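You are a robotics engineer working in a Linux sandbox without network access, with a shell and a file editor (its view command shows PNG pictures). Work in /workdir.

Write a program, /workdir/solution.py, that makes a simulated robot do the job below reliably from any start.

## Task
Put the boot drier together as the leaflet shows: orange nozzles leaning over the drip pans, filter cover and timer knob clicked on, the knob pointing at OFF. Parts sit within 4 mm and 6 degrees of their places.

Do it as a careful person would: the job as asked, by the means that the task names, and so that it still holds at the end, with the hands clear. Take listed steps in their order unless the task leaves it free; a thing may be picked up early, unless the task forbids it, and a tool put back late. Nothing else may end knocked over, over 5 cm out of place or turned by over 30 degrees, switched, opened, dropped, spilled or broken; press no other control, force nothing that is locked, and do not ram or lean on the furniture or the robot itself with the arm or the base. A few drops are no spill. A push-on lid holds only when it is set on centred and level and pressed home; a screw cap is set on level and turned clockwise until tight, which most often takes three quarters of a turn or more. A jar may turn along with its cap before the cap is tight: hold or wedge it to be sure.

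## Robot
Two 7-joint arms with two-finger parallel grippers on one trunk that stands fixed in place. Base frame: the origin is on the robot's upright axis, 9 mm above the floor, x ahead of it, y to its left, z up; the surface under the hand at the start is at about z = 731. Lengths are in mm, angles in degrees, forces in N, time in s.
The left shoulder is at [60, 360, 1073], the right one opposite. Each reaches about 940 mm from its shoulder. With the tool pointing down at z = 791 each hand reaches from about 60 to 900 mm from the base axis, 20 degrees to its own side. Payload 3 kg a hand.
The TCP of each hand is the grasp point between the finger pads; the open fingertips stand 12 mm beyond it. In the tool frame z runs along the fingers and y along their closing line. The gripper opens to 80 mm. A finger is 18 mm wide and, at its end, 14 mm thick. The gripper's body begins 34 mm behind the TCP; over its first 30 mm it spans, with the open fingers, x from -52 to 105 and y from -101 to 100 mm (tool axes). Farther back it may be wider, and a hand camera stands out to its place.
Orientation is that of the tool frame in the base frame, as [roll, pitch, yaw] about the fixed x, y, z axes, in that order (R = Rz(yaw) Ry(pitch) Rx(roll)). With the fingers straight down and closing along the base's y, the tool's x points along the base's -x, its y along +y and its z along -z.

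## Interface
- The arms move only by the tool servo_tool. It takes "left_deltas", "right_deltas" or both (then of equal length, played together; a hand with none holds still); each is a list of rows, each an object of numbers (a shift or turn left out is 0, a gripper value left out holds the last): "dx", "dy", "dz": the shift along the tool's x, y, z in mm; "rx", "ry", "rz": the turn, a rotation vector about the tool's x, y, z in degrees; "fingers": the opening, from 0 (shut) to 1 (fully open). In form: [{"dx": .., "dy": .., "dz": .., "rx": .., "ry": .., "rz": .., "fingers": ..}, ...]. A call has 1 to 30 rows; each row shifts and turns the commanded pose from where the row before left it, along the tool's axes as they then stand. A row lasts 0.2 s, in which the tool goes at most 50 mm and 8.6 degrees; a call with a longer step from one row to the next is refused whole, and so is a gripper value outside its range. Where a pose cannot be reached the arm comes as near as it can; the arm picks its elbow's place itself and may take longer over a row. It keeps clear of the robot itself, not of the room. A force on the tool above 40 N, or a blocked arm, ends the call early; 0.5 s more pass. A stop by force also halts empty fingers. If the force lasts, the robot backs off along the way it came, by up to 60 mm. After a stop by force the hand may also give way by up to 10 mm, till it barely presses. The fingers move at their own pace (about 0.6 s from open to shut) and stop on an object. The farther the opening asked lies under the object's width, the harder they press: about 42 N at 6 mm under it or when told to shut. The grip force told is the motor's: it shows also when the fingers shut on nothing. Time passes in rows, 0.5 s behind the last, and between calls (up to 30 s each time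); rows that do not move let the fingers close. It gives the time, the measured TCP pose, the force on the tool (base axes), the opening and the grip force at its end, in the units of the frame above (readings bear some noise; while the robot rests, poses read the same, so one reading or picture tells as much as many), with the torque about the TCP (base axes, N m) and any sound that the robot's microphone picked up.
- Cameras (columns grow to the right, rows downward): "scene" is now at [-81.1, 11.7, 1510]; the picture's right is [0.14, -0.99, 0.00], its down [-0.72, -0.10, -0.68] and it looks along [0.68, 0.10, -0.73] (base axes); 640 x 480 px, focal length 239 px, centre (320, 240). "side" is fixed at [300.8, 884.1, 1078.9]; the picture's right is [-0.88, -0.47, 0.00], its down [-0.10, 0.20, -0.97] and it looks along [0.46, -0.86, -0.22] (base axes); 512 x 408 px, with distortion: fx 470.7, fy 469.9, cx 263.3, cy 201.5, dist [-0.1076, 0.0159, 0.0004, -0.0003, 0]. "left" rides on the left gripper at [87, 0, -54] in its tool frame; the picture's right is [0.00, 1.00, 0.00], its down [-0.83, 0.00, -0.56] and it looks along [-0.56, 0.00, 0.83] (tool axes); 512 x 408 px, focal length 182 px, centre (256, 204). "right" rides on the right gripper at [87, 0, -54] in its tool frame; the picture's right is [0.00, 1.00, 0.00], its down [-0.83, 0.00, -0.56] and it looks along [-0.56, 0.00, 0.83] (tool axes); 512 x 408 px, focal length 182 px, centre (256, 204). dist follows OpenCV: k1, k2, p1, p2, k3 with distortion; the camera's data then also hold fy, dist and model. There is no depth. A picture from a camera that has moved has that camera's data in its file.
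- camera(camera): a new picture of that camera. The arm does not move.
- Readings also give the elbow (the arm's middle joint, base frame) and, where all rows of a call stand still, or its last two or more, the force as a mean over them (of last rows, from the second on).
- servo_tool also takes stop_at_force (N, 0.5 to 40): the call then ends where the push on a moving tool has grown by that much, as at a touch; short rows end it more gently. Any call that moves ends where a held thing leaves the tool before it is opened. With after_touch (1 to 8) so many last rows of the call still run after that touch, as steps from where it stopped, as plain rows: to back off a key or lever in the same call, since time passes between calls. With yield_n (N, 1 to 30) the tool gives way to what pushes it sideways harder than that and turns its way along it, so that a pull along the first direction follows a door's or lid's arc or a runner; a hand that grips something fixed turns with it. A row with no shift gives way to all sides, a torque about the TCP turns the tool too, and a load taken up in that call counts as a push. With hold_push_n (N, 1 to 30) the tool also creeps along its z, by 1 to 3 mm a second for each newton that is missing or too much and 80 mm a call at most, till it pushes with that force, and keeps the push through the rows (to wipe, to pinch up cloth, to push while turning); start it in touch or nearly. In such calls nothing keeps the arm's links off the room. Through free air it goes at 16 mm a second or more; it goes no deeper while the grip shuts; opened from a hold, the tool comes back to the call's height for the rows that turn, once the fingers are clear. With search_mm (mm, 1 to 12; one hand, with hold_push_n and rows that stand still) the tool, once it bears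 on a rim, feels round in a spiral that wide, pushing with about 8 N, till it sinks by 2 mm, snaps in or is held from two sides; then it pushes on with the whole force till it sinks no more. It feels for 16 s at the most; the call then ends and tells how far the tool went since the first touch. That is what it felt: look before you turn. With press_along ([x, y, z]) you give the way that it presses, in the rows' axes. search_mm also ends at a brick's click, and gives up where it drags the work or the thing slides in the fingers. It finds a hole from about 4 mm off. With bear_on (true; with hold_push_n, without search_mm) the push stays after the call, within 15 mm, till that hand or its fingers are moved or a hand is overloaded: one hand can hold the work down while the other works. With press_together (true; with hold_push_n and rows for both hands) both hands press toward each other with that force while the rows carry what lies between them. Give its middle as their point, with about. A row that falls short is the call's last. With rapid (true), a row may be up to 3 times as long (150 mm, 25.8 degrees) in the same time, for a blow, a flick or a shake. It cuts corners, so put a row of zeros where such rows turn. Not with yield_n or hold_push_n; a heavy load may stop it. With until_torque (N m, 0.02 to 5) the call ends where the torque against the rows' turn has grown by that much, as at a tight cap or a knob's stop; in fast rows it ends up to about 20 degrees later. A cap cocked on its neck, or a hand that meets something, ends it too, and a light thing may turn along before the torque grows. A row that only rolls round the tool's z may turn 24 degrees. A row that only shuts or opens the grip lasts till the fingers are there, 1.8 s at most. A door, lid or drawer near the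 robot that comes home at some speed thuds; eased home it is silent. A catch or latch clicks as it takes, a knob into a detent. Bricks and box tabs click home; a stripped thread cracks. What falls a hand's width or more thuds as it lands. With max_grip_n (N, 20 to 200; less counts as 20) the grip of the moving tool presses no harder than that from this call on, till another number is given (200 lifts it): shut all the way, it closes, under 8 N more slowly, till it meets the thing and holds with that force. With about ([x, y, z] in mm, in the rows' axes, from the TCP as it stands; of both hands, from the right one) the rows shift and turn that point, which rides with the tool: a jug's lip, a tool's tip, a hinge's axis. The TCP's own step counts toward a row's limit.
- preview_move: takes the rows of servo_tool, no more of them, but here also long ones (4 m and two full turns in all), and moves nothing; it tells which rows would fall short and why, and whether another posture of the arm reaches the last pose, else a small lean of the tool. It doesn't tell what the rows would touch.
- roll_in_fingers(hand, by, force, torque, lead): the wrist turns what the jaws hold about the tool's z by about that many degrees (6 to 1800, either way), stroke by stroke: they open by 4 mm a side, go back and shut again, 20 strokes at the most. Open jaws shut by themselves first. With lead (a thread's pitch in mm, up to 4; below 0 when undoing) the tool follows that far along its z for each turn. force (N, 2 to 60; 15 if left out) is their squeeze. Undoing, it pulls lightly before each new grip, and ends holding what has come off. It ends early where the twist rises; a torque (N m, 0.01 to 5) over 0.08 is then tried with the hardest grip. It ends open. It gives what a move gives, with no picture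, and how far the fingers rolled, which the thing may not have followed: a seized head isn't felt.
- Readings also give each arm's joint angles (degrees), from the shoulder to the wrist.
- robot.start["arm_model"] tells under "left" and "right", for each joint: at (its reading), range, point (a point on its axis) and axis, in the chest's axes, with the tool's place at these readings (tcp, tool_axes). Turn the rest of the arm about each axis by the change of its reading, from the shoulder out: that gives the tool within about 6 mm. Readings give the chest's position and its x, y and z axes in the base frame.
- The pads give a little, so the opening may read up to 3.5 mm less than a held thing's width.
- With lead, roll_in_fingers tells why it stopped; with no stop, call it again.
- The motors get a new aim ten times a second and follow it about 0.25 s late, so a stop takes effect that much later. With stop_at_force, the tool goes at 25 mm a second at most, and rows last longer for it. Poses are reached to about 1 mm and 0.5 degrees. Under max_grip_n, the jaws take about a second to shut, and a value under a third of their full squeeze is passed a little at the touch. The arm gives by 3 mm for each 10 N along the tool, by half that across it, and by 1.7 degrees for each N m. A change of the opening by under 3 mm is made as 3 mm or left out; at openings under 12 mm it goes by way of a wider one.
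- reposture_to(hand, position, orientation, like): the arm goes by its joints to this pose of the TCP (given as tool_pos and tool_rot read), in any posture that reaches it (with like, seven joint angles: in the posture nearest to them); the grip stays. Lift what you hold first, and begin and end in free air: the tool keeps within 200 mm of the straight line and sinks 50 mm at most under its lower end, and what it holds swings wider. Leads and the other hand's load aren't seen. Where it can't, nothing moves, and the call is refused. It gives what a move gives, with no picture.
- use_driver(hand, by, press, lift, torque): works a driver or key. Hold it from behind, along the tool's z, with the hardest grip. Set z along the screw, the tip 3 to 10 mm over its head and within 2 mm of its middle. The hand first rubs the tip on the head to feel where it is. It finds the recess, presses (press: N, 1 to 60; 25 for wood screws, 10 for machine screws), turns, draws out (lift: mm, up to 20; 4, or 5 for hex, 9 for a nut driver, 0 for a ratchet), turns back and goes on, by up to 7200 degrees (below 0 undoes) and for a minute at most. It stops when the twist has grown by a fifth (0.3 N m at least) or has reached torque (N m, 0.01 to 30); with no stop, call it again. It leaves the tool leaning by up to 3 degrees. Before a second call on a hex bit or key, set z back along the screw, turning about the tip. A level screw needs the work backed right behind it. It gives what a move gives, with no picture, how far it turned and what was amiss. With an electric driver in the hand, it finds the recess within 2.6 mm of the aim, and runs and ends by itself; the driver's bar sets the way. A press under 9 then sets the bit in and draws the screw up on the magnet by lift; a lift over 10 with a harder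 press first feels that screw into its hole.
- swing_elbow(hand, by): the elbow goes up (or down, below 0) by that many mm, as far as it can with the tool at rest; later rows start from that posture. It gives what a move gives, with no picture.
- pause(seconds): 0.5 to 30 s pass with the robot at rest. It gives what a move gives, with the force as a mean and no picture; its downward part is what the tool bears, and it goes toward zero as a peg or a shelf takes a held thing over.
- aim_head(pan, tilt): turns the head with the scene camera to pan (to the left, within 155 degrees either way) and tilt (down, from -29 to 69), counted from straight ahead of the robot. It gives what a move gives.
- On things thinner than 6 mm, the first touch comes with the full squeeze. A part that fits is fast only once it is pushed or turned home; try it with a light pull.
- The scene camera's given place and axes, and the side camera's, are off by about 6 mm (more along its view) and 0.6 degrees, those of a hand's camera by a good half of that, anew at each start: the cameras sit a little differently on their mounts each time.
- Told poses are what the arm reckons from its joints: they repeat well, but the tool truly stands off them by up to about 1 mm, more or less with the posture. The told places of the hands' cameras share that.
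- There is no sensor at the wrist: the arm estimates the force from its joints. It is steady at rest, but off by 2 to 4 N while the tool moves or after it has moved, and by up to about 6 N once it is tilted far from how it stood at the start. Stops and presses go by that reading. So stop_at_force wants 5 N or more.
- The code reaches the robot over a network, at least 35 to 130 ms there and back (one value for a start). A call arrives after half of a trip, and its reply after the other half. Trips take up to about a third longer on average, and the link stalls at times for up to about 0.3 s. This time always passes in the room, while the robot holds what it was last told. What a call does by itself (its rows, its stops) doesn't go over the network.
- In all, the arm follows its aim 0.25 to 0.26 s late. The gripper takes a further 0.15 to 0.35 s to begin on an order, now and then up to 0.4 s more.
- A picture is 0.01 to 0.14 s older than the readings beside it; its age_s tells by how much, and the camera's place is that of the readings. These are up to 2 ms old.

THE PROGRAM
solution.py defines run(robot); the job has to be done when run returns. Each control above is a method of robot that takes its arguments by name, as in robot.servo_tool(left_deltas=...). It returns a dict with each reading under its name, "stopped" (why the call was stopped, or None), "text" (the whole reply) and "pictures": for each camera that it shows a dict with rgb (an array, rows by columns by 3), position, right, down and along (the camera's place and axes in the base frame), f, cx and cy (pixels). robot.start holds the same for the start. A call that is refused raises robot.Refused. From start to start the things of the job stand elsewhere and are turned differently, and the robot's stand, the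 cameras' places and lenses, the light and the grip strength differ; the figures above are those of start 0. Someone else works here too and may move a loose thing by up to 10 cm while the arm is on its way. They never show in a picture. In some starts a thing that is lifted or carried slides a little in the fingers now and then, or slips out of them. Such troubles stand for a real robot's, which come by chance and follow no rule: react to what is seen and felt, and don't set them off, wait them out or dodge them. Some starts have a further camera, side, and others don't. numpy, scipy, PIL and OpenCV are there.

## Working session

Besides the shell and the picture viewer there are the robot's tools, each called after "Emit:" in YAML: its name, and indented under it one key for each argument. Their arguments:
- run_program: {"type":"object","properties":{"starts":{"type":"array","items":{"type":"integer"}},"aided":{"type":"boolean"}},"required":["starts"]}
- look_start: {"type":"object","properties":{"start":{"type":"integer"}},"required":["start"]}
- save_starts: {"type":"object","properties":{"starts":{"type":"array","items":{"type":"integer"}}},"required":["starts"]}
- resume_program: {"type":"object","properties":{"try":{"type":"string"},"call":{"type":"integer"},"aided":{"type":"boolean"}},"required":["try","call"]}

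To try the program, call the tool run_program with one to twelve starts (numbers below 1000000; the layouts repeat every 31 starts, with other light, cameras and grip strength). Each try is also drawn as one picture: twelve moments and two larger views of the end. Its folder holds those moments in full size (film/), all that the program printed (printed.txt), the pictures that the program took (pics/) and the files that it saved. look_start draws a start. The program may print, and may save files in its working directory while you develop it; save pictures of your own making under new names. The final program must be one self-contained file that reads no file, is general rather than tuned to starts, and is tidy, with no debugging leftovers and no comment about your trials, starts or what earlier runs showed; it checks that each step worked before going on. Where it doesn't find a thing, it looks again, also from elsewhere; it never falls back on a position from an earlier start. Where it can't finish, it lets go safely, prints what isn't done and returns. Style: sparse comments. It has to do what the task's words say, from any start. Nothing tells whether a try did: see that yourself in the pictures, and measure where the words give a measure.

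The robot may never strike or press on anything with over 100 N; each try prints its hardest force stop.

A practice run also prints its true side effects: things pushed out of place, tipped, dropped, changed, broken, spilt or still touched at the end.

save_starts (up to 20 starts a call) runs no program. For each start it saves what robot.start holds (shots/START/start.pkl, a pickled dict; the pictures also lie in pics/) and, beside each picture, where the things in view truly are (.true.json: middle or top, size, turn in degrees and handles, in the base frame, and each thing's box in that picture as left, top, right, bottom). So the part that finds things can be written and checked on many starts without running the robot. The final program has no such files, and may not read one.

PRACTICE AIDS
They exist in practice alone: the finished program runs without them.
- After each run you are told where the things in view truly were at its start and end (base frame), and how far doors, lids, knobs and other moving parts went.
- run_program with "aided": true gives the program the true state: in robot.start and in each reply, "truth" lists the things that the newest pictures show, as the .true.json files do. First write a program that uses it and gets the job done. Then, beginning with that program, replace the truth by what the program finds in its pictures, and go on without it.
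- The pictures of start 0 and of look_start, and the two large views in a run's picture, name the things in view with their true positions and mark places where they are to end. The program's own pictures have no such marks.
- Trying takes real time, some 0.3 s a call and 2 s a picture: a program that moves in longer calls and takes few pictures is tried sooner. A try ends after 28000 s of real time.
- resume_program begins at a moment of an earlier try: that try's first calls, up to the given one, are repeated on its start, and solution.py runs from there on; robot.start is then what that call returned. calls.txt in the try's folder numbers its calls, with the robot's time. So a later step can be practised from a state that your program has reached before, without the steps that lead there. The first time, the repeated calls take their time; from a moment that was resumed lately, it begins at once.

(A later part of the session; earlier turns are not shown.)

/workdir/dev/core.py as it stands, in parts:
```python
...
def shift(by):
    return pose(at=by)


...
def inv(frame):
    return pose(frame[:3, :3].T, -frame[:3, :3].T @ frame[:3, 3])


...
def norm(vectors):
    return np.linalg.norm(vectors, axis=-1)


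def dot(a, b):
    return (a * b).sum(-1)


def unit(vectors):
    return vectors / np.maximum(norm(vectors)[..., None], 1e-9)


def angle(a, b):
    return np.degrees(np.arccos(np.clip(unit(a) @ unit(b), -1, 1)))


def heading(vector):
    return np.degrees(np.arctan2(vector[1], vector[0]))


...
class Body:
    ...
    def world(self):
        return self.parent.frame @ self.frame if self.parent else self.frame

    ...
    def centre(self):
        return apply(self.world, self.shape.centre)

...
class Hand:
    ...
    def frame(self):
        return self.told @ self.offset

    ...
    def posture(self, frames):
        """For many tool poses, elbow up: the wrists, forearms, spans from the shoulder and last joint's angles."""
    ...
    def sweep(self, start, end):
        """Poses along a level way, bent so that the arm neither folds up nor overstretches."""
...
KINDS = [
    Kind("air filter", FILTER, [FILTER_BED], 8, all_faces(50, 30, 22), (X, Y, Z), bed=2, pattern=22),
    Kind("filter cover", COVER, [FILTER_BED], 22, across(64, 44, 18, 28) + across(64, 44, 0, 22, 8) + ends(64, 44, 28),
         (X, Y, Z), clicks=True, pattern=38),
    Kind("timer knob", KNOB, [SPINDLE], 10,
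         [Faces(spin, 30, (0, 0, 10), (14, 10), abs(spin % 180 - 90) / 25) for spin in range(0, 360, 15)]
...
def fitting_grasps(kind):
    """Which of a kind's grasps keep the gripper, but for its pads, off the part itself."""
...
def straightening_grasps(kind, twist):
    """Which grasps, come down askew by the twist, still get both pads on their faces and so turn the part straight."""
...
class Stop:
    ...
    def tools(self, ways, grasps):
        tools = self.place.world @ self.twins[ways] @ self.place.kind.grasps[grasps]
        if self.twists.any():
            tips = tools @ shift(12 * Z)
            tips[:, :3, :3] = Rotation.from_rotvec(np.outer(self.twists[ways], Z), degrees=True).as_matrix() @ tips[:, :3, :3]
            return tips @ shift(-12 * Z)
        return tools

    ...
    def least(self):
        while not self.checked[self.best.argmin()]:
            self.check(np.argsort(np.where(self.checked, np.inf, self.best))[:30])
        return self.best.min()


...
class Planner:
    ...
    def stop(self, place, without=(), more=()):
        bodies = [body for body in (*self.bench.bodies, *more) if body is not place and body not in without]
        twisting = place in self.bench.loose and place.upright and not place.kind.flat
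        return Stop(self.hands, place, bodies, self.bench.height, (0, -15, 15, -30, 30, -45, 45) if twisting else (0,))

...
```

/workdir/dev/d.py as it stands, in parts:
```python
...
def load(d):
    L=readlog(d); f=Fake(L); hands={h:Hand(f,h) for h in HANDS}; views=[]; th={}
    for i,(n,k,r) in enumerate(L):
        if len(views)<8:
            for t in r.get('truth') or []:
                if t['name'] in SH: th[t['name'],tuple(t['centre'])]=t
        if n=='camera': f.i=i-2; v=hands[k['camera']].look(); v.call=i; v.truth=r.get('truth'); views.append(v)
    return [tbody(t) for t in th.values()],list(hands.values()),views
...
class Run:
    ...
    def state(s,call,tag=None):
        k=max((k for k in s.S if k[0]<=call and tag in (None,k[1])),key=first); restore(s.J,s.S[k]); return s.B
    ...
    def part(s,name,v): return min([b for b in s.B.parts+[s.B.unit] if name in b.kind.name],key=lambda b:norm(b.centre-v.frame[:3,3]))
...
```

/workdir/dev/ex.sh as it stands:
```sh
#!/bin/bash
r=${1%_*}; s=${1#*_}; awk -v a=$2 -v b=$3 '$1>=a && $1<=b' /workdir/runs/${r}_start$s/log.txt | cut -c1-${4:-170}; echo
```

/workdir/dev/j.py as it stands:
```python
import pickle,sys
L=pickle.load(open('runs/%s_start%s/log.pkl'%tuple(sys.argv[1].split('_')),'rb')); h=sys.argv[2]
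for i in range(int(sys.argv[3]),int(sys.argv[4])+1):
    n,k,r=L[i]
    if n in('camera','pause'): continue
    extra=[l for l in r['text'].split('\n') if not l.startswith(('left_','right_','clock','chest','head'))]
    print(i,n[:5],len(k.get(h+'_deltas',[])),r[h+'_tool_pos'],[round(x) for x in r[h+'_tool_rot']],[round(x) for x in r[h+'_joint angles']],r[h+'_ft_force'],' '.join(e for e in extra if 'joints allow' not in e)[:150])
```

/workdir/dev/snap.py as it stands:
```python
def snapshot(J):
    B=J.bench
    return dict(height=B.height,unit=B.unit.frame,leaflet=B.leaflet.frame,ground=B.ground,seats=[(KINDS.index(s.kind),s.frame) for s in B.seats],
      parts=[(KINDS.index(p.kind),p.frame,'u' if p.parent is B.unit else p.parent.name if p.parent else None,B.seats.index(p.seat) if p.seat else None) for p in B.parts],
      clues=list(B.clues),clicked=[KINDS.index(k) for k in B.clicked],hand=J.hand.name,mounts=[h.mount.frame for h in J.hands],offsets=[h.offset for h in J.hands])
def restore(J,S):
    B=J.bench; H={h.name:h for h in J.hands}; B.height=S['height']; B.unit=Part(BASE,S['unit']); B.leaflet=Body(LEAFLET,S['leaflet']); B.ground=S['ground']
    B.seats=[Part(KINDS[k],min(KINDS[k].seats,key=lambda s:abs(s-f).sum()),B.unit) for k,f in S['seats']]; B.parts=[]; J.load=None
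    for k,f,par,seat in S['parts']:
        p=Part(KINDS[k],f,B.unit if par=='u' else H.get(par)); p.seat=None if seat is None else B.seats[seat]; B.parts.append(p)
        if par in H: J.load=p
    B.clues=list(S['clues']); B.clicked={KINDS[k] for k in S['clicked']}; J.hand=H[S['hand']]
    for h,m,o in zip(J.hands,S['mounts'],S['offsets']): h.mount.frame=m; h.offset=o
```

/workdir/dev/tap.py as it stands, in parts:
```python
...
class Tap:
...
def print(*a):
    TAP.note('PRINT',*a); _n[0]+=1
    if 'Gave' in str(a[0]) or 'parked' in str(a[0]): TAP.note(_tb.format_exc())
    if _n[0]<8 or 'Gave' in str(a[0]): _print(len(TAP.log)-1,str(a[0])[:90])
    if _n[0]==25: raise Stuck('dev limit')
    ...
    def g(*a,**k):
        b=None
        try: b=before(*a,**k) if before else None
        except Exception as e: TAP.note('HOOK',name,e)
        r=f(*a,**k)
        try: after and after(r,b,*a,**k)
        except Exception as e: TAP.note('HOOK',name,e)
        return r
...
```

Emit:
run_program:
  starts: [350,351,352,353,354,355,356,357,358,359,360,361]
  aided: true

```text
start 350: the program ran to its end; ended at 876 s after 450 calls; force stops 0; side effects: none; picture: runs/034_start350/film.png
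truly, at the start (base frame, mm): drier unit middle [710.0, 6.0, 771.0], turned -84.0 degrees; boot duct middle [624.0, 201.0, 783.0], turned -28.0 degrees; boot nozzle middle [883.0, 247.0, 781.0], turned -9.0 degrees; glove duct middle [688.0, 309.0, 763.0], turned -132.0 degrees; glove paddle middle [444.0, 243.0, 782.0], turned 16.0 degrees; drip pan middle [412.0, 106.0, 745.0], turned 95.0 degrees; boot duct middle [830.0, -169.0, 783.0], turned -172.0 degrees; boot nozzle middle [823.0, -265.0, 781.0], turned 53.0 degrees; glove duct middle [596.0, -160.0, 763.0], turned -131.0 degrees; glove paddle middle [535.0, -99.0, 782.0], turned -33.0 degrees; drip pan middle [390.0, -105.0, 745.0], turned -61.0 degrees; air filter middle [472.0, -23.0, 747.0], turned -149.0 degrees; cedar block middle [491.0, 70.0, 749.0], turned 35.0 degrees; filter cover middle [556.0, 21.0, 750.0], turned -85.0 degrees; timer knob middle [706.0, -224.0, 746.0], turned 20.0 degrees; leaflet middle [1010.0, -293.0, 868.0], turned -90.0 degrees
truly, at the end (base frame, mm): drier unit middle [710.0, 6.0, 771.0], turned -84.0 degrees; boot duct middle [746.0, 121.0, 836.0], turned 97.0 degrees; boot nozzle middle [733.0, 119.0, 911.0], turned -83.0 degrees; glove duct middle [760.0, 49.0, 816.0], turned -84.0 degrees; glove paddle middle [760.0, 49.0, 874.0], turned 96.0 degrees; drip pan middle [660.0, 106.0, 798.0], turned 96.0 degrees; boot duct middle [769.0, -98.0, 836.0], turned -84.0 degrees; boot nozzle middle [755.0, -100.0, 911.0], turned -84.0 degrees; glove duct middle [768.0, -26.0, 816.0], turned 96.0 degrees; glove paddle middle [767.0, -26.0, 874.0], turned -84.0 degrees; drip pan middle [683.0, -103.0, 798.0], turned -84.0 degrees; air filter middle [664.0, 31.0,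 802.0], turned -84.0 degrees; cedar block middle [718.0, 6.0, 802.0], turned 16.0 degrees; filter cover middle [665.0, 31.0, 803.0], turned 96.0 degrees; timer knob middle [668.0, -39.0, 799.0], turned -83.0 degrees; splash guard middle [747.0, -930.0, 747.0], turned -83.0 degrees
57 the filter cover isn't where it was
379 no proper hold on the boot nozzle

start 351: the program ran to its end; ended at 698 s after 377 calls; force stops 0; side effects: none; picture: runs/034_start351/film.png
truly, at the start (base frame, mm): drier unit middle [654.0, 117.0, 781.0], turned -92.0 degrees; boot duct middle [812.0, 250.0, 793.0], turned -84.0 degrees; boot nozzle middle [556.0, 422.0, 791.0], turned -7.0 degrees; glove duct middle [788.0, 318.0, 773.0], turned 93.0 degrees; glove paddle middle [689.0, 371.0, 792.0], turned 131.0 degrees; drip pan middle [443.0, 338.0, 755.0], turned -173.0 degrees; boot duct middle [745.0, -133.0, 793.0], turned -80.0 degrees; boot nozzle middle [677.0, -71.0, 791.0], turned -82.0 degrees; glove duct middle [671.0, -299.0, 773.0], turned 176.0 degrees; glove paddle middle [508.0, -94.0, 792.0], turned -152.0 degrees; drip pan middle [364.0, 79.0, 755.0], turned -94.0 degrees; air filter middle [516.0, 262.0, 757.0], turned -80.0 degrees; cedar block middle [410.0, 174.0, 759.0], turned -130.0 degrees; filter cover middle [487.0, 90.0, 760.0], turned -157.0 degrees; timer knob middle [403.0, -6.0, 756.0], turned 56.0 degrees; leaflet middle [963.0, -176.0, 878.0], turned -92.0 degrees
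truly, at the end (base frame, mm): drier unit middle [653.0, 117.0, 781.0], turned -92.0 degrees; boot duct middle [705.0, 224.0, 846.0], turned -92.0 degrees; boot nozzle middle [692.0, 224.0, 921.0], turned -92.0 degrees; glove duct middle [709.0, 152.0, 826.0], turned 88.0 degrees; glove paddle middle [706.0, 77.0, 884.0], turned 88.0 degrees; drip pan middle [620.0, 222.0, 808.0], turned -92.0 degrees; boot duct middle [697.0, 5.0, 846.0], turned -92.0 degrees; boot nozzle middle [683.0, 5.0, 921.0], turned -92.0 degrees; glove duct middle [706.0, 77.0, 826.0], turned 88.0 degrees; glove paddle middle [709.0, 152.0, 884.0], turned -92.0 degrees; drip pan middle [611.0, 12.0, 808.0], turned -92.0 degrees; air filter middle [612.0, 148.0, 812.0], turned 88.0 degrees; cedar block middle [662.0, 116.0, 812.0], turned -173.0 degrees; filter cover middle [612.0, 148.0, 813.0], turned 88.0 degrees; timer knob middle [606.0, 78.0, 809.0], turned -93.0 degrees; splash guard middle [571.0, -844.0, 757.0], turned -90.0 degrees

start 352: the program ran to its end; ended at 794 s after 416 calls; force stops 0; side effects: none; picture: runs/034_start352/film.png
truly, at the start (base frame, mm): drier unit middle [680.0, 80.0, 779.0], turned -108.0 degrees; boot duct middle [862.0, 341.0, 791.0], turned -18.0 degrees; boot nozzle middle [758.0, 306.0, 789.0], turned -176.0 degrees; glove duct middle [619.0, 366.0, 771.0], turned -58.0 degrees; glove paddle middle [689.0, 411.0, 790.0], turned -141.0 degrees; drip pan middle [324.0, 188.0, 753.0], turned -120.0 degrees; boot duct middle [699.0, -144.0, 791.0], turned 132.0 degrees; boot nozzle middle [603.0, -299.0, 789.0], turned -72.0 degrees; glove duct middle [561.0, -226.0, 771.0], turned -61.0 degrees; glove paddle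 middle [780.0, -163.0, 790.0], turned -175.0 degrees; drip pan middle [514.0, -136.0, 753.0], turned 157.0 degrees; air filter middle [485.0, 148.0, 755.0], turned 35.0 degrees; cedar block middle [414.0, -135.0, 757.0], turned 71.0 degrees; filter cover middle [449.0, 58.0, 758.0], turned -3.0 degrees; timer knob middle [460.0, -212.0, 754.0], turned -129.0 degrees
truly, at the end (base frame, mm): drier unit middle [677.0, 81.0, 779.0], turned -107.0 degrees; boot duct middle [755.0, 172.0, 844.0], turned -107.0 degrees; boot nozzle middle [743.0, 176.0, 919.0], turned -107.0 degrees; glove duct middle [740.0, 101.0, 824.0], turned -106.0 degrees; glove paddle middle [740.0, 102.0, 882.0], turned -106.0 degrees; drip pan middle [610.0, -9.0, 806.0], turned 73.0 degrees; boot duct middle [691.0, -38.0, 844.0], turned -107.0 degrees; boot nozzle middle [678.0, -34.0, 919.0], turned -107.0 degrees; glove duct middle [718.0, 29.0, 824.0], turned 73.0 degrees; glove paddle middle [718.0, 29.0, 882.0], turned -107.0 degrees; drip pan middle [672.0, 193.0, 806.0], turned 73.0 degrees; air filter middle [646.0, 121.0, 809.0], turned 73.0 degrees; cedar block middle [685.0, 79.0, 810.0], turned 73.0 degrees; filter cover middle [646.0, 122.0, 811.0], turned 73.0 degrees; timer knob middle [622.0, 56.0, 807.0], turned -107.0 degrees; splash guard middle [546.0, -881.0, 755.0], turned -92.0 degrees
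148 the drip pan isn't where it was

start 353: the program ran to its end; ended at 969 s after 498 calls; force stops 0; side effects: none; picture: runs/034_start353/film.png
truly, at the start (base frame, mm): drier unit middle [816.0, 1.0, 784.0], turned -179.0 degrees; boot duct middle [717.0, 384.0, 796.0], turned 47.0 degrees; boot nozzle middle [681.0, 187.0, 794.0], turned 165.0 degrees; glove duct middle [547.0, 299.0, 776.0], turned -174.0 degrees; glove paddle middle [803.0, 278.0, 795.0], turned -32.0 degrees; drip pan middle [346.0, 99.0, 758.0], turned -148.0 degrees; boot duct middle [573.0, -343.0, 796.0], turned 76.0 degrees; boot nozzle middle [647.0, -251.0, 794.0], turned 131.0 degrees; glove duct middle [633.0, -115.0, 776.0], turned -69.0 degrees; glove paddle middle [533.0, -281.0, 795.0], turned -8.0 degrees; drip pan middle [524.0, -129.0, 758.0], turned 4.0 degrees; air filter middle [506.0, 113.0, 760.0], turned -73.0 degrees; cedar block middle [522.0, 11.0, 762.0], turned 1.0 degrees; filter cover middle [599.0, -39.0, 763.0], turned 42.0 degrees; timer knob middle [447.0, -138.0, 759.0], turned 89.0 degrees; leaflet middle [886.0, -387.0, 881.0], turned -106.0 degrees
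truly, at the end (base frame, mm): drier unit middle [718.0, -5.0, 784.0], turned 178.0 degrees; boot duct middle [607.0, -49.0, 849.0], turned 179.0 degrees; boot nozzle middle [827.0, -43.0, 924.0], turned 179.0 degrees; glove duct middle [678.0, -57.0, 829.0], turned 179.0 degrees; glove paddle middle [678.0, -58.0, 887.0], turned 179.0 degrees; drip pan middle [824.0, 31.0, 811.0], turned -2.0 degrees; boot duct middle [826.0, -56.0, 849.0], turned -1.0 degrees; boot nozzle middle [607.0, -36.0, 924.0], turned -180.0 degrees; glove duct middle [754.0, -60.0, 829.0], turned 179.0 degrees; glove paddle middle [754.0, -59.0, 887.0], turned -1.0 degrees; drip pan middle [615.0, 36.0, 811.0], turned -2.0 degrees; air filter middle [749.0, 37.0, 814.0], turned 178.0 degrees; cedar block middle [718.0, -12.0, 815.0], turned -94.0 degrees; filter cover middle [749.0, 37.0, 816.0], turned 178.0 degrees; timer knob middle [679.0, 43.0, 812.0], turned 178.0 degrees; splash guard middle [523.0, -940.0, 760.0], turned -94.0 degrees

start 354: the program ran to its end; ended at 1440 s after 731 calls; force stops 0; side effects: none; picture: runs/034_start354/film.png
truly, at the start (base frame, mm): drier unit middle [644.0, 141.0, 783.0], turned -92.0 degrees; boot duct middle [574.0, 367.0, 795.0], turned -80.0 degrees; boot nozzle middle [783.0, 444.0, 793.0], turned -23.0 degrees; glove duct middle [573.0, -57.0, 775.0], turned -25.0 degrees; glove paddle middle [418.0, 156.0, 794.0], turned -3.0 degrees; drip pan middle [461.0, 406.0, 757.0], turned -22.0 degrees; boot duct middle [562.0, -169.0, 795.0], turned -150.0 degrees; boot nozzle middle [739.0, -135.0, 793.0], turned -133.0 degrees; glove duct middle [763.0, -50.0, 775.0], turned -8.0 degrees; glove paddle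 middle [517.0, -277.0, 794.0], turned 36.0 degrees; drip pan middle [466.0, -48.0, 757.0], turned -63.0 degrees; air filter middle [405.0, 305.0, 759.0], turned 24.0 degrees; cedar block middle [630.0, -221.0, 761.0], turned 22.0 degrees; filter cover middle [496.0, 172.0, 762.0], turned 166.0 degrees; timer knob middle [664.0, -54.0, 758.0], turned 42.0 degrees
truly, at the end (base frame, mm): drier unit middle [644.0, 141.0, 783.0], turned -92.0 degrees; boot duct middle [688.0, 30.0, 848.0], turned -92.0 degrees; boot nozzle middle [684.0, 249.0, 923.0], turned -92.0 degrees; glove duct middle [700.0, 177.0, 828.0], turned -92.0 degrees; glove paddle middle [701.0, 176.0, 886.0], turned 88.0 degrees; drip pan middle [611.0, 248.0, 810.0], turned -92.0 degrees; boot duct middle [697.0, 249.0, 848.0], turned -92.0 degrees; boot nozzle middle [675.0, 30.0, 923.0], turned -93.0 degrees; glove duct middle [697.0, 101.0, 828.0], turned -92.0 degrees; glove paddle middle [697.0, 102.0, 886.0], turned 88.0 degrees; drip pan middle [602.0, 38.0, 810.0], turned -92.0 degrees; air filter middle [604.0, 173.0, 814.0], turned -92.0 degrees; cedar block middle [653.0, 141.0, 814.0], turned -159.0 degrees; filter cover middle [604.0, 173.0, 815.0], turned 88.0 degrees; timer knob middle [597.0, 103.0, 811.0], turned -91.0 degrees; splash guard middle [591.0, -826.0, 759.0], turned -88.0 degrees
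361 the boot nozzle left the fingers
479 the boot nozzle doesn't sit as it should
518 the boot nozzle doesn't sit as it should
553 the boot nozzle doesn't sit as it should
587 the boot nozzle doesn't sit as it should
614 the boot nozzle left the fingers
653 the boot nozzle doesn't sit as it should

start 355: the program ran to its end; ended at 932 s after 481 calls; force stops 0; side effects: none; picture: runs/034_start355/film.png
truly, at the start (base frame, mm): drier unit middle [813.0, -54.0, 766.0], turned 8.0 degrees; boot duct middle [470.0, 9.0, 779.0], turned -86.0 degrees; boot nozzle middle [788.0, 191.0, 776.0], turned 43.0 degrees; glove duct middle [700.0, 230.0, 759.0], turned -18.0 degrees; glove paddle middle [511.0, 186.0, 777.0], turned -148.0 degrees; drip pan middle [681.0, 117.0, 740.0], turned -80.0 degrees; boot duct middle [710.0, -257.0, 779.0], turned -3.0 degrees; boot nozzle middle [633.0, -411.0, 776.0], turned -76.0 degrees; glove duct middle [780.0, -294.0, 759.0], turned -31.0 degrees; glove paddle middle [759.0, -344.0, 777.0], turned 2.0 degrees; drip pan middle [392.0, -242.0, 740.0], turned -64.0 degrees; air filter middle [608.0, -17.0, 742.0], turned 151.0 degrees; cedar block middle [593.0, -226.0, 744.0], turned 60.0 degrees; filter cover middle [523.0, -186.0, 745.0], turned 52.0 degrees; timer knob middle [570.0, -511.0, 741.0], turned -121.0 degrees
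truly, at the end (base frame, mm): drier unit middle [738.0, -41.0, 766.0], turned 9.0 degrees; boot duct middle [839.0, 23.0, 831.0], turned 9.0 degrees; boot nozzle middle [842.0, 10.0, 906.0], turned 9.0 degrees; glove duct middle [767.0, 18.0, 811.0], turned -170.0 degrees; glove paddle middle [767.0, 17.0, 869.0], turned 10.0 degrees; drip pan middle [640.0, -96.0, 793.0], turned 9.0 degrees; boot duct middle [622.0, -12.0, 831.0], turned -171.0 degrees; boot nozzle middle [625.0, -25.0, 906.0], turned 9.0 degrees; glove duct middle [692.0, 5.0, 811.0], turned -171.0 degrees; glove paddle middle [692.0, 5.0, 869.0], turned 9.0 degrees; drip pan middle [849.0, -61.0, 793.0], turned -171.0 degrees; air filter middle [716.0, -87.0, 795.0], turned 9.0 degrees; cedar block middle [737.0, -33.0, 797.0], turned 151.0 degrees; filter cover middle [716.0, -88.0, 798.0], turned 9.0 degrees; timer knob middle [785.0, -80.0, 794.0], turned 8.0 degrees
258 the glove duct is held across its corners

start 356: the program ran to its end; ended at 706 s after 385 calls; force stops 0; side effects: none; picture: runs/034_start356/film.png
truly, at the start (base frame, mm): drier unit middle [683.0, 99.0, 785.0], turned -93.0 degrees; boot duct middle [889.0, 148.0, 797.0], turned -59.0 degrees; boot nozzle middle [663.0, 423.0, 795.0], turned -21.0 degrees; glove duct middle [670.0, 302.0, 777.0], turned -89.0 degrees; glove paddle middle [845.0, 265.0, 796.0], turned -157.0 degrees; drip pan middle [509.0, 323.0, 759.0], turned 70.0 degrees; boot duct middle [775.0, -197.0, 797.0], turned -100.0 degrees; boot nozzle middle [823.0, -97.0, 795.0], turned -172.0 degrees; glove duct middle [740.0, -133.0, 777.0], turned 59.0 degrees; glove paddle middle [551.0, -139.0, 796.0], turned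 107.0 degrees; drip pan middle [660.0, -153.0, 759.0], turned -9.0 degrees; air filter middle [436.0, 196.0, 761.0], turned 5.0 degrees; cedar block middle [500.0, -92.0, 763.0], turned 172.0 degrees; filter cover middle [511.0, 167.0, 764.0], turned -96.0 degrees; timer knob middle [571.0, -247.0, 760.0], turned 147.0 degrees; leaflet middle [1013.0, -163.0, 882.0], turned -90.0 degrees
truly, at the end (base frame, mm): drier unit middle [683.0, 99.0, 785.0], turned -93.0 degrees; boot duct middle [736.0, 207.0, 850.0], turned -92.0 degrees; boot nozzle middle [723.0, 207.0, 925.0], turned -92.0 degrees; glove duct middle [739.0, 135.0, 830.0], turned -93.0 degrees; glove paddle middle [736.0, 59.0, 888.0], turned -93.0 degrees; drip pan middle [641.0, -3.0, 812.0], turned 87.0 degrees; boot duct middle [726.0, -13.0, 850.0], turned -91.0 degrees; boot nozzle middle [713.0, -12.0, 925.0], turned -91.0 degrees; glove duct middle [736.0, 59.0, 830.0], turned 87.0 degrees; glove paddle middle [739.0, 135.0, 888.0], turned 86.0 degrees; drip pan middle [650.0, 207.0, 812.0], turned 88.0 degrees; air filter middle [643.0, 131.0, 814.0], turned 87.0 degrees; cedar block middle [691.0, 99.0, 816.0], turned -174.0 degrees; filter cover middle [643.0, 131.0, 817.0], turned -93.0 degrees; timer knob middle [636.0, 61.0, 813.0], turned -91.0 degrees; splash guard middle [550.0, -792.0, 761.0], turned -94.0 degrees
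89 things have changed round the timer knob

start 357: the program ran to its end; ended at 1205 s after 611 calls; force stops 0; side effects: none; picture: runs/034_start357/film.png
truly, at the start (base frame, mm): drier unit middle [752.0, 51.0, 773.0], turned -87.0 degrees; boot duct middle [407.0, 237.0, 785.0], turned -4.0 degrees; boot nozzle middle [906.0, 213.0, 783.0], turned -128.0 degrees; glove duct middle [487.0, 224.0, 765.0], turned -5.0 degrees; glove paddle middle [560.0, 426.0, 784.0], turned 31.0 degrees; drip pan middle [616.0, 270.0, 747.0], turned 31.0 degrees; boot duct middle [608.0, -143.0, 785.0], turned 18.0 degrees; boot nozzle middle [691.0, -312.0, 783.0], turned 31.0 degrees; glove duct middle [476.0, 10.0, 765.0], turned 133.0 degrees; glove paddle middle [780.0, -186.0, 784.0], turned 140.0 degrees; drip pan middle [428.0, -70.0, 747.0], turned 26.0 degrees; air filter middle [587.0, 119.0, 749.0], turned -7.0 degrees; cedar block middle [472.0, 84.0, 751.0], turned -51.0 degrees; filter cover middle [610.0, 40.0, 752.0], turned 54.0 degrees; timer knob middle [487.0, -216.0, 748.0], turned -99.0 degrees; leaflet middle [985.0, -148.0, 871.0], turned -84.0 degrees
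truly, at the end (base frame, mm): drier unit middle [751.0, 51.0, 773.0], turned -87.0 degrees; boot duct middle [794.0, 163.0, 838.0], turned 93.0 degrees; boot nozzle middle [780.0, 162.0, 913.0], turned -87.0 degrees; glove duct middle [804.0, 92.0, 818.0], turned 93.0 degrees; glove paddle middle [804.0, 92.0, 876.0], turned -86.0 degrees; drip pan middle [719.0, -56.0, 800.0], turned 93.0 degrees; boot duct middle [804.0, -57.0, 838.0], turned -87.0 degrees; boot nozzle middle [791.0, -57.0, 913.0], turned -88.0 degrees; glove duct middle [807.0, 16.0, 818.0], turned -87.0 degrees; glove paddle middle [808.0, 16.0, 876.0], turned 93.0 degrees; drip pan middle [708.0, 155.0, 800.0], turned 93.0 degrees; air filter middle [708.0, 78.0, 804.0], turned -87.0 degrees; cedar block middle [759.0, 51.0, 804.0], turned 75.0 degrees; filter cover middle [708.0, 79.0, 805.0], turned 93.0 degrees; timer knob middle [707.0, 9.0, 801.0], turned -85.0 degrees; splash guard middle [674.0, -877.0, 749.0], turned -86.0 degrees
88 the timer knob isn't where it was
283 the glove paddle left the fingers
349 the glove paddle left the fingers
402 the glove paddle left the fingers

start 358: the program ran to its end; ended at 708 s after 361 calls; force stops 0; side effects: none; picture: runs/034_start358/film.png
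truly, at the start (base frame, mm): drier unit middle [745.0, -127.0, 776.0], turned -79.0 degrees; boot duct middle [925.0, 42.0, 788.0], turned 176.0 degrees; boot nozzle middle [645.0, 133.0, 786.0], turned 180.0 degrees; glove duct middle [577.0, -273.0, 768.0], turned 141.0 degrees; glove paddle middle [446.0, -134.0, 787.0], turned 143.0 degrees; drip pan middle [449.0, 33.0, 750.0], turned -156.0 degrees; boot duct middle [954.0, -400.0, 788.0], turned -100.0 degrees; boot nozzle middle [843.0, -333.0, 786.0], turned -8.0 degrees; glove duct middle [763.0, -359.0, 768.0], turned 109.0 degrees; glove paddle middle [906.0, -198.0, 787.0], turned 159.0 degrees; drip pan middle [669.0, -364.0, 750.0], turned 92.0 degrees; air filter middle [564.0, 30.0, 752.0], turned 65.0 degrees; cedar block middle [717.0, -510.0, 754.0], turned 145.0 degrees; filter cover middle [593.0, -102.0, 755.0], turned 168.0 degrees; timer knob middle [513.0, -377.0, 751.0], turned -2.0 degrees
truly, at the end (base frame, mm): drier unit middle [745.0, -127.0, 776.0], turned -79.0 degrees; boot duct middle [925.0, 42.0, 788.0], turned 176.0 degrees; boot nozzle middle [645.0, 133.0, 786.0], turned 180.0 degrees; glove duct middle [791.0, -79.0, 821.0], turned -79.0 degrees; glove paddle middle [791.0, -79.0, 879.0], turned 101.0 degrees; drip pan middle [688.0, -31.0, 803.0], turned -79.0 degrees; boot duct middle [813.0, -226.0, 841.0], turned 101.0 degrees; boot nozzle middle [843.0, -333.0, 786.0], turned -8.0 degrees; glove duct middle [806.0, -155.0, 821.0], turned 101.0 degrees; glove paddle middle [805.0, -155.0, 879.0], turned -79.0 degrees; drip pan middle [728.0, -237.0, 803.0], turned 101.0 degrees; air filter middle [698.0, -106.0, 807.0], turned -79.0 degrees; cedar block middle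 [753.0, -125.0, 807.0], turned -48.0 degrees; filter cover middle [698.0, -106.0, 808.0], turned -79.0 degrees; timer knob middle [707.0, -175.0, 804.0], turned -79.0 degrees
307 the arm fell short
358 Gave up: no way to bring the boot duct to its place. Not in place:

start 359: the program ran to its end; ended at 867 s after 460 calls; force stops 0; side effects: none; picture: runs/034_start359/film.png
truly, at the start (base frame, mm): drier unit middle [818.0, -42.0, 770.0], turned -177.0 degrees; boot duct middle [579.0, 103.0, 782.0], turned 110.0 degrees; boot nozzle middle [749.0, 148.0, 780.0], turned -96.0 degrees; glove duct middle [662.0, 257.0, 762.0], turned 9.0 degrees; glove paddle middle [667.0, 329.0, 781.0], turned -29.0 degrees; drip pan middle [469.0, 113.0, 744.0], turned 46.0 degrees; boot duct middle [423.0, -299.0, 782.0], turned -75.0 degrees; boot nozzle middle [694.0, -388.0, 780.0], turned 128.0 degrees; glove duct middle [491.0, -161.0, 762.0], turned 173.0 degrees; glove paddle middle [484.0, -358.0, 781.0], turned 107.0 degrees; drip pan middle [596.0, -243.0, 744.0], turned -145.0 degrees; air filter middle [487.0, -91.0, 746.0], turned -139.0 degrees; cedar block middle [768.0, -207.0, 748.0], turned -40.0 degrees; filter cover middle [576.0, -116.0, 749.0], turned -13.0 degrees; timer knob middle [618.0, -388.0, 745.0], turned -91.0 degrees
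truly, at the end (base frame, mm): drier unit middle [719.0, -42.0, 770.0], turned 176.0 degrees; boot duct middle [606.0, -81.0, 835.0], turned -4.0 degrees; boot nozzle middle [607.0, -67.0, 910.0], turned 176.0 degrees; glove duct middle [677.0, -93.0, 815.0], turned 176.0 degrees; glove paddle middle [677.0, -93.0, 873.0], turned 176.0 degrees; drip pan middle [617.0, 3.0, 797.0], turned -4.0 degrees; boot duct middle [825.0, -98.0, 835.0], turned 176.0 degrees; boot nozzle middle [826.0, -85.0, 910.0], turned 176.0 degrees; glove duct middle [753.0, -99.0, 815.0], turned 176.0 degrees; glove paddle middle [753.0, -99.0, 873.0], turned 176.0 degrees; drip pan middle [826.0, -12.0, 797.0], turned -4.0 degrees; air filter middle [752.0, -2.0, 799.0], turned -4.0 degrees; cedar block middle [718.0, -50.0, 801.0], turned 3.0 degrees; filter cover middle [752.0, -2.0, 802.0], turned -5.0 degrees; timer knob middle [682.0, 7.0, 798.0], turned 177.0 degrees; splash guard middle [549.0, -984.0, 746.0], turned -93.0 degrees
118 things have changed round the timer knob
192 the drip pan doesn't sit as it should
212 the drip pan isn't where it was

start 360: the program ran to its end; ended at 1054 s after 539 calls; force stops 0; side effects: none; picture: runs/034_start360/film.png
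truly, at the start (base frame, mm): drier unit middle [719.0, 128.0, 769.0], turned -93.0 degrees; boot duct middle [767.0, 325.0, 781.0], turned -57.0 degrees; boot nozzle middle [787.0, 408.0, 778.0], turned -4.0 degrees; glove duct middle [877.0, 311.0, 761.0], turned 45.0 degrees; glove paddle middle [505.0, 243.0, 779.0], turned 165.0 degrees; drip pan middle [460.0, 358.0, 742.0], turned -32.0 degrees; boot duct middle [658.0, -149.0, 781.0], turned -103.0 degrees; boot nozzle middle [748.0, -155.0, 778.0], turned 94.0 degrees; glove duct middle [873.0, 72.0, 761.0], turned 52.0 degrees; glove paddle middle [662.0, -272.0, 779.0], turned 70.0 degrees; drip pan middle [557.0, -31.0, 742.0], turned 125.0 degrees; air filter middle [567.0, 170.0, 744.0], turned -50.0 degrees; cedar block middle [426.0, -192.0, 746.0], turned -128.0 degrees; filter cover middle [562.0, 57.0, 748.0], turned -96.0 degrees; timer knob middle [529.0, -115.0, 743.0], turned -84.0 degrees
truly, at the end (base frame, mm): drier unit middle [718.0, 128.0, 769.0], turned -94.0 degrees; boot duct middle [773.0, 235.0, 834.0], turned -94.0 degrees; boot nozzle middle [760.0, 235.0, 908.0], turned -94.0 degrees; glove duct middle [775.0, 163.0, 814.0], turned 87.0 degrees; glove paddle middle [775.0, 163.0, 871.0], turned 86.0 degrees; drip pan middle [687.0, 236.0, 795.0], turned -94.0 degrees; boot duct middle [760.0, 15.0, 834.0], turned -94.0 degrees; boot nozzle middle [746.0, 16.0, 908.0], turned -94.0 degrees; glove duct middle [770.0, 87.0, 814.0], turned -93.0 degrees; glove paddle middle [771.0, 87.0, 871.0], turned -93.0 degrees; drip pan middle [675.0, 26.0, 795.0], turned 86.0 degrees; air filter middle [678.0, 161.0, 800.0], turned 86.0 degrees; cedar block middle [726.0, 127.0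, 799.0], turned -169.0 degrees; filter cover middle [678.0, 161.0, 801.0], turned -94.0 degrees; timer knob middle [670.0, 91.0, 797.0], turned -94.0 degrees; splash guard middle [569.0, -835.0, 744.0], turned -94.0 degrees
218 the glove duct is held across its corners
244 the glove duct is held across its corners
246 the glove duct left the fingers

start 361: the program ran to its end; ended at 707 s after 396 calls; force stops 0; side effects: none; picture: runs/034_start361/film.png
truly, at the start (base frame, mm): drier unit middle [668.0, 86.0, 775.0], turned -83.0 degrees; boot duct middle [841.0, 382.0, 787.0], turned 106.0 degrees; boot nozzle middle [630.0, 493.0, 785.0], turned 179.0 degrees; glove duct middle [471.0, 256.0, 767.0], turned -51.0 degrees; glove paddle middle [623.0, 372.0, 786.0], turned 39.0 degrees; drip pan middle [544.0, 301.0, 749.0], turned 93.0 degrees; boot duct middle [843.0, 178.0, 787.0], turned 153.0 degrees; boot nozzle middle [630.0, -141.0, 785.0], turned -74.0 degrees; glove duct middle [515.0, 27.0, 767.0], turned 102.0 degrees; glove paddle middle [689.0, -328.0, 786.0], turned -29.0 degrees; drip pan middle [492.0, -56.0, 749.0], turned -13.0 degrees; air filter middle [627.0, 292.0, 751.0], turned -64.0 degrees; cedar block middle [767.0, -109.0, 753.0], turned -77.0 degrees; filter cover middle [445.0, 156.0, 754.0], turned 20.0 degrees; timer knob middle [538.0, -206.0, 750.0], turned -110.0 degrees; leaflet middle [989.0, -198.0, 872.0], turned -104.0 degrees
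truly, at the end (base frame, mm): drier unit middle [668.0, 86.0, 775.0], turned -83.0 degrees; boot duct middle [728.0, -17.0, 840.0], turned 97.0 degrees; boot nozzle middle [689.0, 199.0, 915.0], turned -83.0 degrees; glove duct middle [726.0, 55.0, 820.0], turned -83.0 degrees; glove paddle middle [717.0, 130.0, 878.0], turned 96.0 degrees; drip pan middle [618.0, 185.0, 802.0], turned 97.0 degrees; boot duct middle [703.0, 201.0, 840.0], turned 97.0 degrees; boot nozzle middle [714.0, -19.0, 915.0], turned -83.0 degrees; glove duct middle [717.0, 130.0, 820.0], turned -84.0 degrees; glove paddle middle [726.0, 54.0, 878.0], turned -83.0 degrees; drip pan middle [642.0, -23.0, 802.0], turned 97.0 degrees; air filter middle [622.0, 111.0, 806.0], turned -84.0 degrees; cedar block middle [676.0, 87.0, 806.0], turned -2.0 degrees; filter cover middle [622.0, 111.0, 807.0], turned 97.0 degrees; timer knob middle [627.0, 41.0, 803.0], turned -84.0 degrees; splash guard middle [669.0, -818.0, 751.0], turned -86.0 degrees
166 the drip pan isn't where it was
```

```bash
cd /workdir && export OMP_NUM_THREADS=1 && dev/ex.sh 034_358 0 400 130 | grep "CARRY\|DRAG\|PRINT" | sed 's/ cost / /; s/ at / /' | cut -c1-100; python3 dev/j.py 034_358 left 303 308 | cut -c1-260; dev/ex.sh 034_354 455 520 120 | grep -v "FOUND \[\]\|SLID"
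```

```text
28 CARRY air filter right 31 w 50 62.0 [564.  31. 750.] lean 15 15 seat [ 0.   3.7 24.9]
50 CARRY filter cover right 22 w 44 56.0 [ 594. -102.  753.] lean 15 15 seat [-0.2  0.  22.2]
81 CARRY timer knob right 26 w 30 42.0 [ 514. -377.  749.] lean 0 0 seat [-0. -0. 17.]
112 CARRY cedar block right 23 w 26 38.0 [ 718. -509.  752.] lean 0 0 seat [ 0.  0. 26.]
133 CARRY drip pan right 38 w 54 66.0 [ 670. -363.  748.] lean 0 0 seat [-0. -0. 21.]
156 CARRY drip pan left 28 w 64 76.0 [449.  34. 748.] lean 0 0 seat [-0.  0. 21.]
179 CARRY glove duct right 21 w 30 42.0 [ 763. -358.  767.] lean 0 0 seat [-0. -0. 52.]
203 CARRY glove duct right 17 w 30 42.0 [ 578. -272.  767.] lean 15 15 seat [-0.  -1.2 46.3]
225 CARRY glove paddle right 29 w 16.6 28.6 [ 906. -196.  785.] lean 30 30 [ 540. -280.  785.] [ 4.7
247 CARRY glove paddle right 16 w 16.6 28.6 [ 540. -279.  785.] lean 0 0 seat [ 0. -0. 77.]
269 CARRY glove paddle right 18 w 16.6 28.6 [ 446. -134.  785.] lean 15 15 seat [ 2.7  0.  80.2]
290 CARRY boot duct right 67 w 34 53.5 [ 954. -398.  787.] lean 45 45 seat [-0.  -8.6 88.6]
307 PRINT the arm fell short
329 CARRY boot duct right 37 w 34 46.0 [ 496. -242.  761.] lean 45 45 seat [-0.  -8.6 88.6]
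358 PRINT Gave up: no way to bring the boot duct to its place. Not in place: boot duct, boot nozzle,
303 servo 0 [520.3, 748.7, 1073.8] [-180, 0, -180] [2, 13, -46, 106, 10, 65, -47] [1.9, -0.9, 0.2] right hand out of reach, approached as far as the arm can: row 10 (row 10: joint 7 at its end (1 is at the shoulder); short by 0.0 mm and 7.0 degrees)
304 servo 0 [520.4, 748.7, 1073.7] [-180, 0, -180] [2, 13, -46, 106, 10, 65, -47] [1.5, -0.9, 0.1] 
305 servo 0 [520.2, 749.0, 1074.2] [-180, 0, -180] [2, 13, -46, 106, 10, 65, -47] [2.3, -0.9, -0.4] 
306 servo 0 [520.2, 748.9, 1074.2] [-180, 0, -180] [2, 13, -46, 106, 10, 65, -47] [2.3, -0.9, -0.6] right hand out of reach, approached as far as the arm can: row 1 (row 1: joint 2, 7 at its end (1 is at the shoulder); short by 2.0 mm and 7.0 degrees
307 servo 0 [520.2, 748.8, 1074.2] [-180, 0, -180] [2, 13, -46, 106, 10, 65, -47] [2.1, -0.9, -0.6] right hand out of reach, approached as far as the arm can: row 1 (row 1: joint 2, 7 at its end (1 is at the shoulder); short by 1.0 mm and 8.0 degrees
308 servo 0 [520.2, 748.9, 1074.3] [-180, 0, -180] [2, 13, -46, 106, 10, 65, -47] [2.0, -0.9, -0.6] right hand out of reach, approached as far as the arm can: row 1 (row 1: joint 2, 7 at its end (1 is at the shoulder); short by 1.0 mm and 8.0 degrees
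456    see [ 0.9 -0.7  1.5] bd99 no82
456 CARRY boot nozzle right cost 38 w 44 56.0 at [ 480. -120.  764.] lean 17 60 [ 380. -100.  802.] [ 8.3  0.  30.2]
461    see [-0.6 -0.5  2.1] no69
463    grip 44.2 35.2 [ 1.9 -0.8 -2. ]
466    see [0. 0. 0.] no75 ('held', [0.3, -0.6, 0.0], [-0.1, -0.0, 1.0])
471    see [0. 0. 0.] no76 ('held', [-0.2, -0.2, -0.1], [-0.3, -0.0, 0.1])
474    see [0. 0. 0.] no80 ('held', [0.0, 0.0, -0.1], [-0.1, -0.0, -0.0])
479    see [0.3 1.9 0.1] no4
479 PRINT the boot nozzle doesn't sit as it should
495    see [0. 0. 0.] 
495    FOUND [('no', [317.0, -94.0, 764.0], [1.0, 0.0, -0.04], (2, 94))] missing [] 2.1s
495    see [-0.2  0.3  0.2] no76
495    see [ 0.1 -0.   0. ] no76
495 CARRY boot nozzle left cost 42 w 44 56.0 at [318. -94. 764.] lean 17 60 [400.   0. 802.] [ 8.3  0.  30.2]
501    see [-0.7 -0.5  0.7] no72
503    grip 43.9 34.7 [-0.4 -0.6 -0.8]
506    see [0. 0. 0.] no73 ('held', [0.5, -0.5, -0.2], [0.3, 0.0, 0.2])
510    see [0. 0. 0.] no77 ('held', [0.0, -0.0, -0.1], [0.0, 0.0, 0.1])
513    see [0. 0. 0.] no78 ('held', [0.0, -0.1, -0.1], [0.0, -0.0, 0.1])
518    see [1.5 0.4 0.9] pa86 co82 kn68 no1
518 PRINT the boot nozzle doesn't sit as it should
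```

```bash
cd /workdir && export OMP_NUM_THREADS=1 && python3 dev/j.py 034_358 right 296 306 | cut -c1-120; cat > dev/tr.py <<'E'
import pickle,sys,numpy as np
L=pickle.load(open('runs/%s_start%s/log.pkl'%tuple(sys.argv[1].split('_')),'rb')); h=sys.argv[2]
for i in range(int(sys.argv[4]),int(sys.argv[5])+1):
    n,k,r=L[i]
    T=[t for t in r.get('truth') or [] if sys.argv[3] in t['name']]
    if n!='servo_tool' or not T: continue
    t=min(T,key=lambda t:np.linalg.norm(np.array(t['centre'])-r[h+'_tool_pos']))
    print(i,r[h+'_width'],np.round(r[h+'_tool_pos']),np.round(r[h+'_tool_rot']),t['centre'],t['yaw'],t['tilt'],t['foot_top_z'],r[h+'_ft_force'],(r['stopped'] or '')[:10])
E
python3 dev/tr.py 034_354 right nozzle 472 477;  python3 dev/tr.py 034_354 left nozzle 511 516; dev/ex.sh 034_354 360 740 120 | grep "CARRY" | cut -c1-110 | sed 's/CARRY boot nozzle//'
```

```text
296 servo 1 [945.9, -394.9, 831.1] [-180, -45, -26] [-3, 73, 1, 49, -50, 22, -116] [-0.7, -1.6, 0.8] 
297 servo 5 [945.8, -395.0, 856.3] [180, -45, -26] [-3, 70, 2, 52, -50, 23, -117] [-2.0, -1.0, -0.2] 
300 servo 4 [946.0, -396.1, 950.0] [-180, -45, -26] [-5, 59, 6, 58, -47, 27, -123] [-1.1, -1.0, -0.5] 
301 servo 30 [855.2, -287.4, 950.1] [153, 34, 135] [19, 42, -15, 95, 12, 2, 36] [-2.1, 0.2, 1.1] 
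302 servo 30 [852.3, -285.2, 951.2] [162, -40, 26] [-15, 43, 20, 90, -66, 13, -143] [-0.9, 0.0, -0.6] 
303 servo 30 [851.2, -284.1, 951.7] [137, 1, 90] [-35, 54, 50, 88, -91, 28, -208] [-1.5, -0.3, 0.1] right hand out of re
304 servo 30 [849.2, -285.2, 949.5] [-153, 35, -140] [-36, 54, 51, 89, -91, 29, 31] [-0.6, 0.2, 0.7] 
305 servo 15 [848.2, -301.6, 943.1] [140, 13, 103] [-51, 98, 94, 93, -127, 65, 118] [-1.5, 0.0, 0.0] 
306 servo 30 [848.0, -301.2, 942.7] [140, 12, 103] [-51, 99, 95, 93, -128, 66, 119] [-1.5, -0.4, -0.2] right hand out of
472 44.2 [394. -86. 798.] [ 178.  -60. -178.] [383.0, -100.0, 811.0] 1.0 16 [763.0, 858.0] [2.1, -1.0, -1.8] 
475 44.2 [394. -86. 787.] [ 178.  -60. -178.] [383.0, -100.0, 800.0] 1.0 16 [752.0, 848.0] [2.3, -0.4, -1.4] 
476 56.1 [394. -85. 787.] [ 178.  -60. -178.] [334.0, -100.0, 771.0] 12.0 80 [745.0, 796.0] [3.0, 1.1, -1.8] 
477 56.1 [428. -85. 856.] [ 178.  -60. -178.] [318.0, -95.0, 764.0] 176.0 94 [745.0, 784.0] [1.7, -0.3, -2.8] 
511 43.9 [417.  -4. 800.] [179. -60. 121.] [400.0, -1.0, 812.0] -59.0 16 [764.0, 860.0] [0.4, 1.9, -2.1] 
514 43.9 [417.  -5. 788.] [179. -60. 121.] [400.0, -2.0, 800.0] -60.0 16 [752.0, 849.0] [0.8, 0.5, -1.9] 
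515 56.1 [417.  -5. 788.] [179. -60. 121.] [372.0, 55.0, 764.0] 112.0 93 [745.0, 784.0] [0.6, 0.4, -1.4] 
516 56.1 [434. -34. 858.] [179. -60. 121.] [372.0, 55.0, 764.0] 112.0 94 [745.0, 784.0] [1.1, 1.1, -2.8] 
436  right cost 67 w 44 56.0 at [771. -58. 764.] lean 13 13 [ 480. -120.  764.] [ 8.3 -0.  25
456  right cost 38 w 44 56.0 at [ 480. -120.  764.] lean 17 60 [ 380. -100.  802.] [ 8.3  0. 
495  left cost 42 w 44 56.0 at [318. -94. 764.] lean 17 60 [400.   0. 802.] [ 8.3  0.  30.2]
533  left cost 48 w 44 56.0 at [373.  55. 763.] lean 18 60 [380. 160. 802.] [ 8.3  0.  30.2]
566  left cost 48 w 44 56.0 at [386. 221. 764.] lean 17 60 [400. 220. 802.] [ 8.3  0.  30.2]
601  right cost 50 w 44 56.0 at [364. 167. 764.] lean 18 60 [400.  60. 802.] [ 8.3  0.  30.2]
630  right cost 46 w 44 56.0 at [364. 135. 762.] lean 18 60 [400.  40. 802.] [ 8.3  0.  30.2]
668  left cost 46 w 31 43.0 at [408. 100. 767.] lean 24 45 [420.   0. 792.] [  0.  -15.4  73.
693  left cost 19 w 31 43.0 at [420.  -0. 792.] lean 0 0 seat [ -0. -22.  71.]
```

```bash
cd /workdir && export OMP_NUM_THREADS=1 && cat > dev/t64.py <<'E'
from d import *
R=Run('034_358'); B=R.state(299); J=R.J; h=J.hands[1]; h.reply=R.L[300][2]; part=J.load
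seat=min([s for s in B.empty if s.kind is part.kind],key=lambda s:s.centre[1])
def info(t):
    _,fa,sp,ro=h.posture(t); wb=dot(t[:,:3,2],np.cross(unit(np.cross(Z,fa)),fa)); return ro.round(),wb.round(2)
goal=shift(58*Z)@seat.world@inv(part.frame)
for up in (0,30,58,80,120): print(up,info((shift(up*Z)@seat.world@inv(part.frame))[None]))
T=h.sweep(h.frame,shift((h.frame-goal)[2,3]*Z)@goal); print(info(T[::2]))
B=R.state(358); P=J.planner
for call in (28,290,358):
    B=R.state(call); d=min(B.loose,key=lambda p:norm(p.centre-(925,42,788)))
    s=min([s for s in B.empty if s.kind is d.kind],key=lambda s:-s.centre[1])
    print(call,d.centre.round(),round(heading(d.frame[:3,0])),P.stop(d).least(),P.stop(d,B.parts).least(),P.stop(d,B.parts+[B.leaflet]).least(),P.stop(d,B.bodies).least(),'seat',P.stop(s).least())
print(B.leaflet.centre,heading(B.leaflet.frame[:3,0]))
K=KINDS[-1]; ok=fitting_grasps(K)
print(sorted({round(angle(g[:3,2],-Z)) for g,w,o in zip(K.grasps,K.widths,ok) if o and w==44}))
E
python3 dev/t64.py
```

```text
0 (array([3.]), array([0.26]))
30 (array([4.]), array([0.31]))
58 (array([6.]), array([0.36]))
80 (array([8.]), array([0.4]))
120 (array([36.]), array([0.42]))
(array([-124., -108.,  -92.,  -76.,  -60.,  -44.,  -28.,  -12.,    5.,   23.,   41.,   61.,   82.,  105.,  129., -208., -182., -150., -111.,  -71.,  -40.,  -14.,    7.]), array([0.34, 0.32, 0.3 , 0.28, 0.26, 0.24, 0.23, 0.21, 0.2 , 0.19, 0.18, 0.18, 0.18, 0.19, 0.21, 0.23, 0.26, 0.32, 0.4 , 0.44, 0.44, 0.41, 0.38]))
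28 [925.  43. 787.] -4 inf inf inf inf seat 1.0679734489295538
290 [925.  43. 787.] -4 inf inf inf inf seat 1.0670708570372867
358 [925.  43. 787.] -4 inf inf inf inf seat 1.0698531715062973
[1129.64 -308.93  872.3 ] -75.5811126563121
[75, 90, 105, 120, 135, 150, 165, 180]
```

```bash
cd /workdir && export OMP_NUM_THREADS=1 && cat > dev/t65.py <<'E'
from d import *
R=Run('034_358'); B=R.state(299); J=R.J; h=J.hands[1]; part=J.load; P=J.planner
seat=min([s for s in B.empty if s.kind is part.kind],key=lambda s:s.centre[1])
def info(h,t):
    w,fa,sp,ro=h.posture(t); wb=dot(t[:,:3,2],np.cross(unit(np.cross(Z,fa)),fa)); out=(t[:,:3,3]-207*t[:,:3,2]-w)/88; return sp,ro,wb,dot(out,fa)
print([x.round(2) for x in info(h,(seat.world@inv(part.frame))[None])])
B=R.state(28); d=min(B.loose,key=lambda p:norm(p.centre-(925,42,788))); s=P.stop(d); K=d.kind
ways,gr=np.indices((len(s.twins),len(K.grasps))).reshape(2,-1); T=s.tools(ways,gr)
hold=np.concatenate([fitting_grasps(K)&straightening_grasps(K,t) for t in s.twists]); lean=np.degrees(np.arccos(-T[:,2,2].clip(-1,1)))
h=J.hands[0]; sp,ro,wb,c=info(h,T)
for tw in (0,-15,15,-30):
  for need in (0,1):
    m=np.flatnonzero((s.twists[ways]==tw)&(lean<80)&(hold>=need)); i=m[np.nanargmin(sp[m])]
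    print(tw,need,sp[i].round(1),'lean',lean[i].round(),'roll',ro[i].round(),'wb',wb[i].round(2),K.widths[gr[i]],K.grasps[gr[i]][:3,3].round(1))
E
python3 dev/t65.py; sed -n 1,30p dev/t19.py
```

```text
[array([672.7]), array([3.]), array([0.26]), array([-0.26])]
0 0 716.1 lean 45.0 roll -134.0 wb 0.31 44 [18.9  0.  98.9]
0 1 716.1 lean 45.0 roll -134.0 wb 0.31 44 [18.9  0.  98.9]
-15 0 710.8 lean 45.0 roll 6.0 wb 0.22 44 [-18.9   0.   98.9]
-15 1 712.8 lean 45.0 roll 6.0 wb 0.23 44 [-17.1   0.   97.1]
15 0 719.9 lean 75.0 roll 123.0 wb -0.08 44 [-22.3   0.   86. ]
15 1 720.8 lean 60.0 roll -93.0 wb 0.17 44 [17.   0.  89.8]
-30 0 714.6 lean 45.0 roll -40.0 wb 0.28 44 [-18.9   0.   98.9]
-30 1 722.3 lean 45.0 roll -32.0 wb 0.37 44 [-10.8   0.   90.8]
from t12 import *
AB={'air filter':'fi','filter cover':'co','timer knob':'kn','cedar block':'ce','drip pan':'pa','glove duct':'gd','glove paddle':'gp','boot duct':'bd','boot nozzle':'no','drier unit':'UNIT'}
def play(B,hands,n=30):
    P=Planner(B,hands); line=[]
    for _ in range(n):
        if not B.empty: break
        c=P.next_move()
        if not c: line.append('STUCK '+B.empty[0].kind.name); break
        if c.target in B.seats: c.part.parent=B.unit; c.part.frame=c.target.frame; c.part.seat=c.target; line.append('%d'%(c.cost-15)+('t' if c.opening>c.width+12.1 else ''))
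        else:
            line.append('[%s %d%s d%d]'%(AB[c.part.kind.name],c.cost-15,'t' if c.opening>c.width+12.1 else '',norm(c.part.centre-c.target.centre))); c.part.parent=c.part.seat=None; c.part.frame=c.target.world
    return line
if __name__=='__main__':
  for s in map(int,sys.argv[1:]):
    B,hands=truebench(s); t0=time.time(); print('%2d'%s,*play(B,hands),'%.0fs'%(time.time()-t0),flush=True)
```

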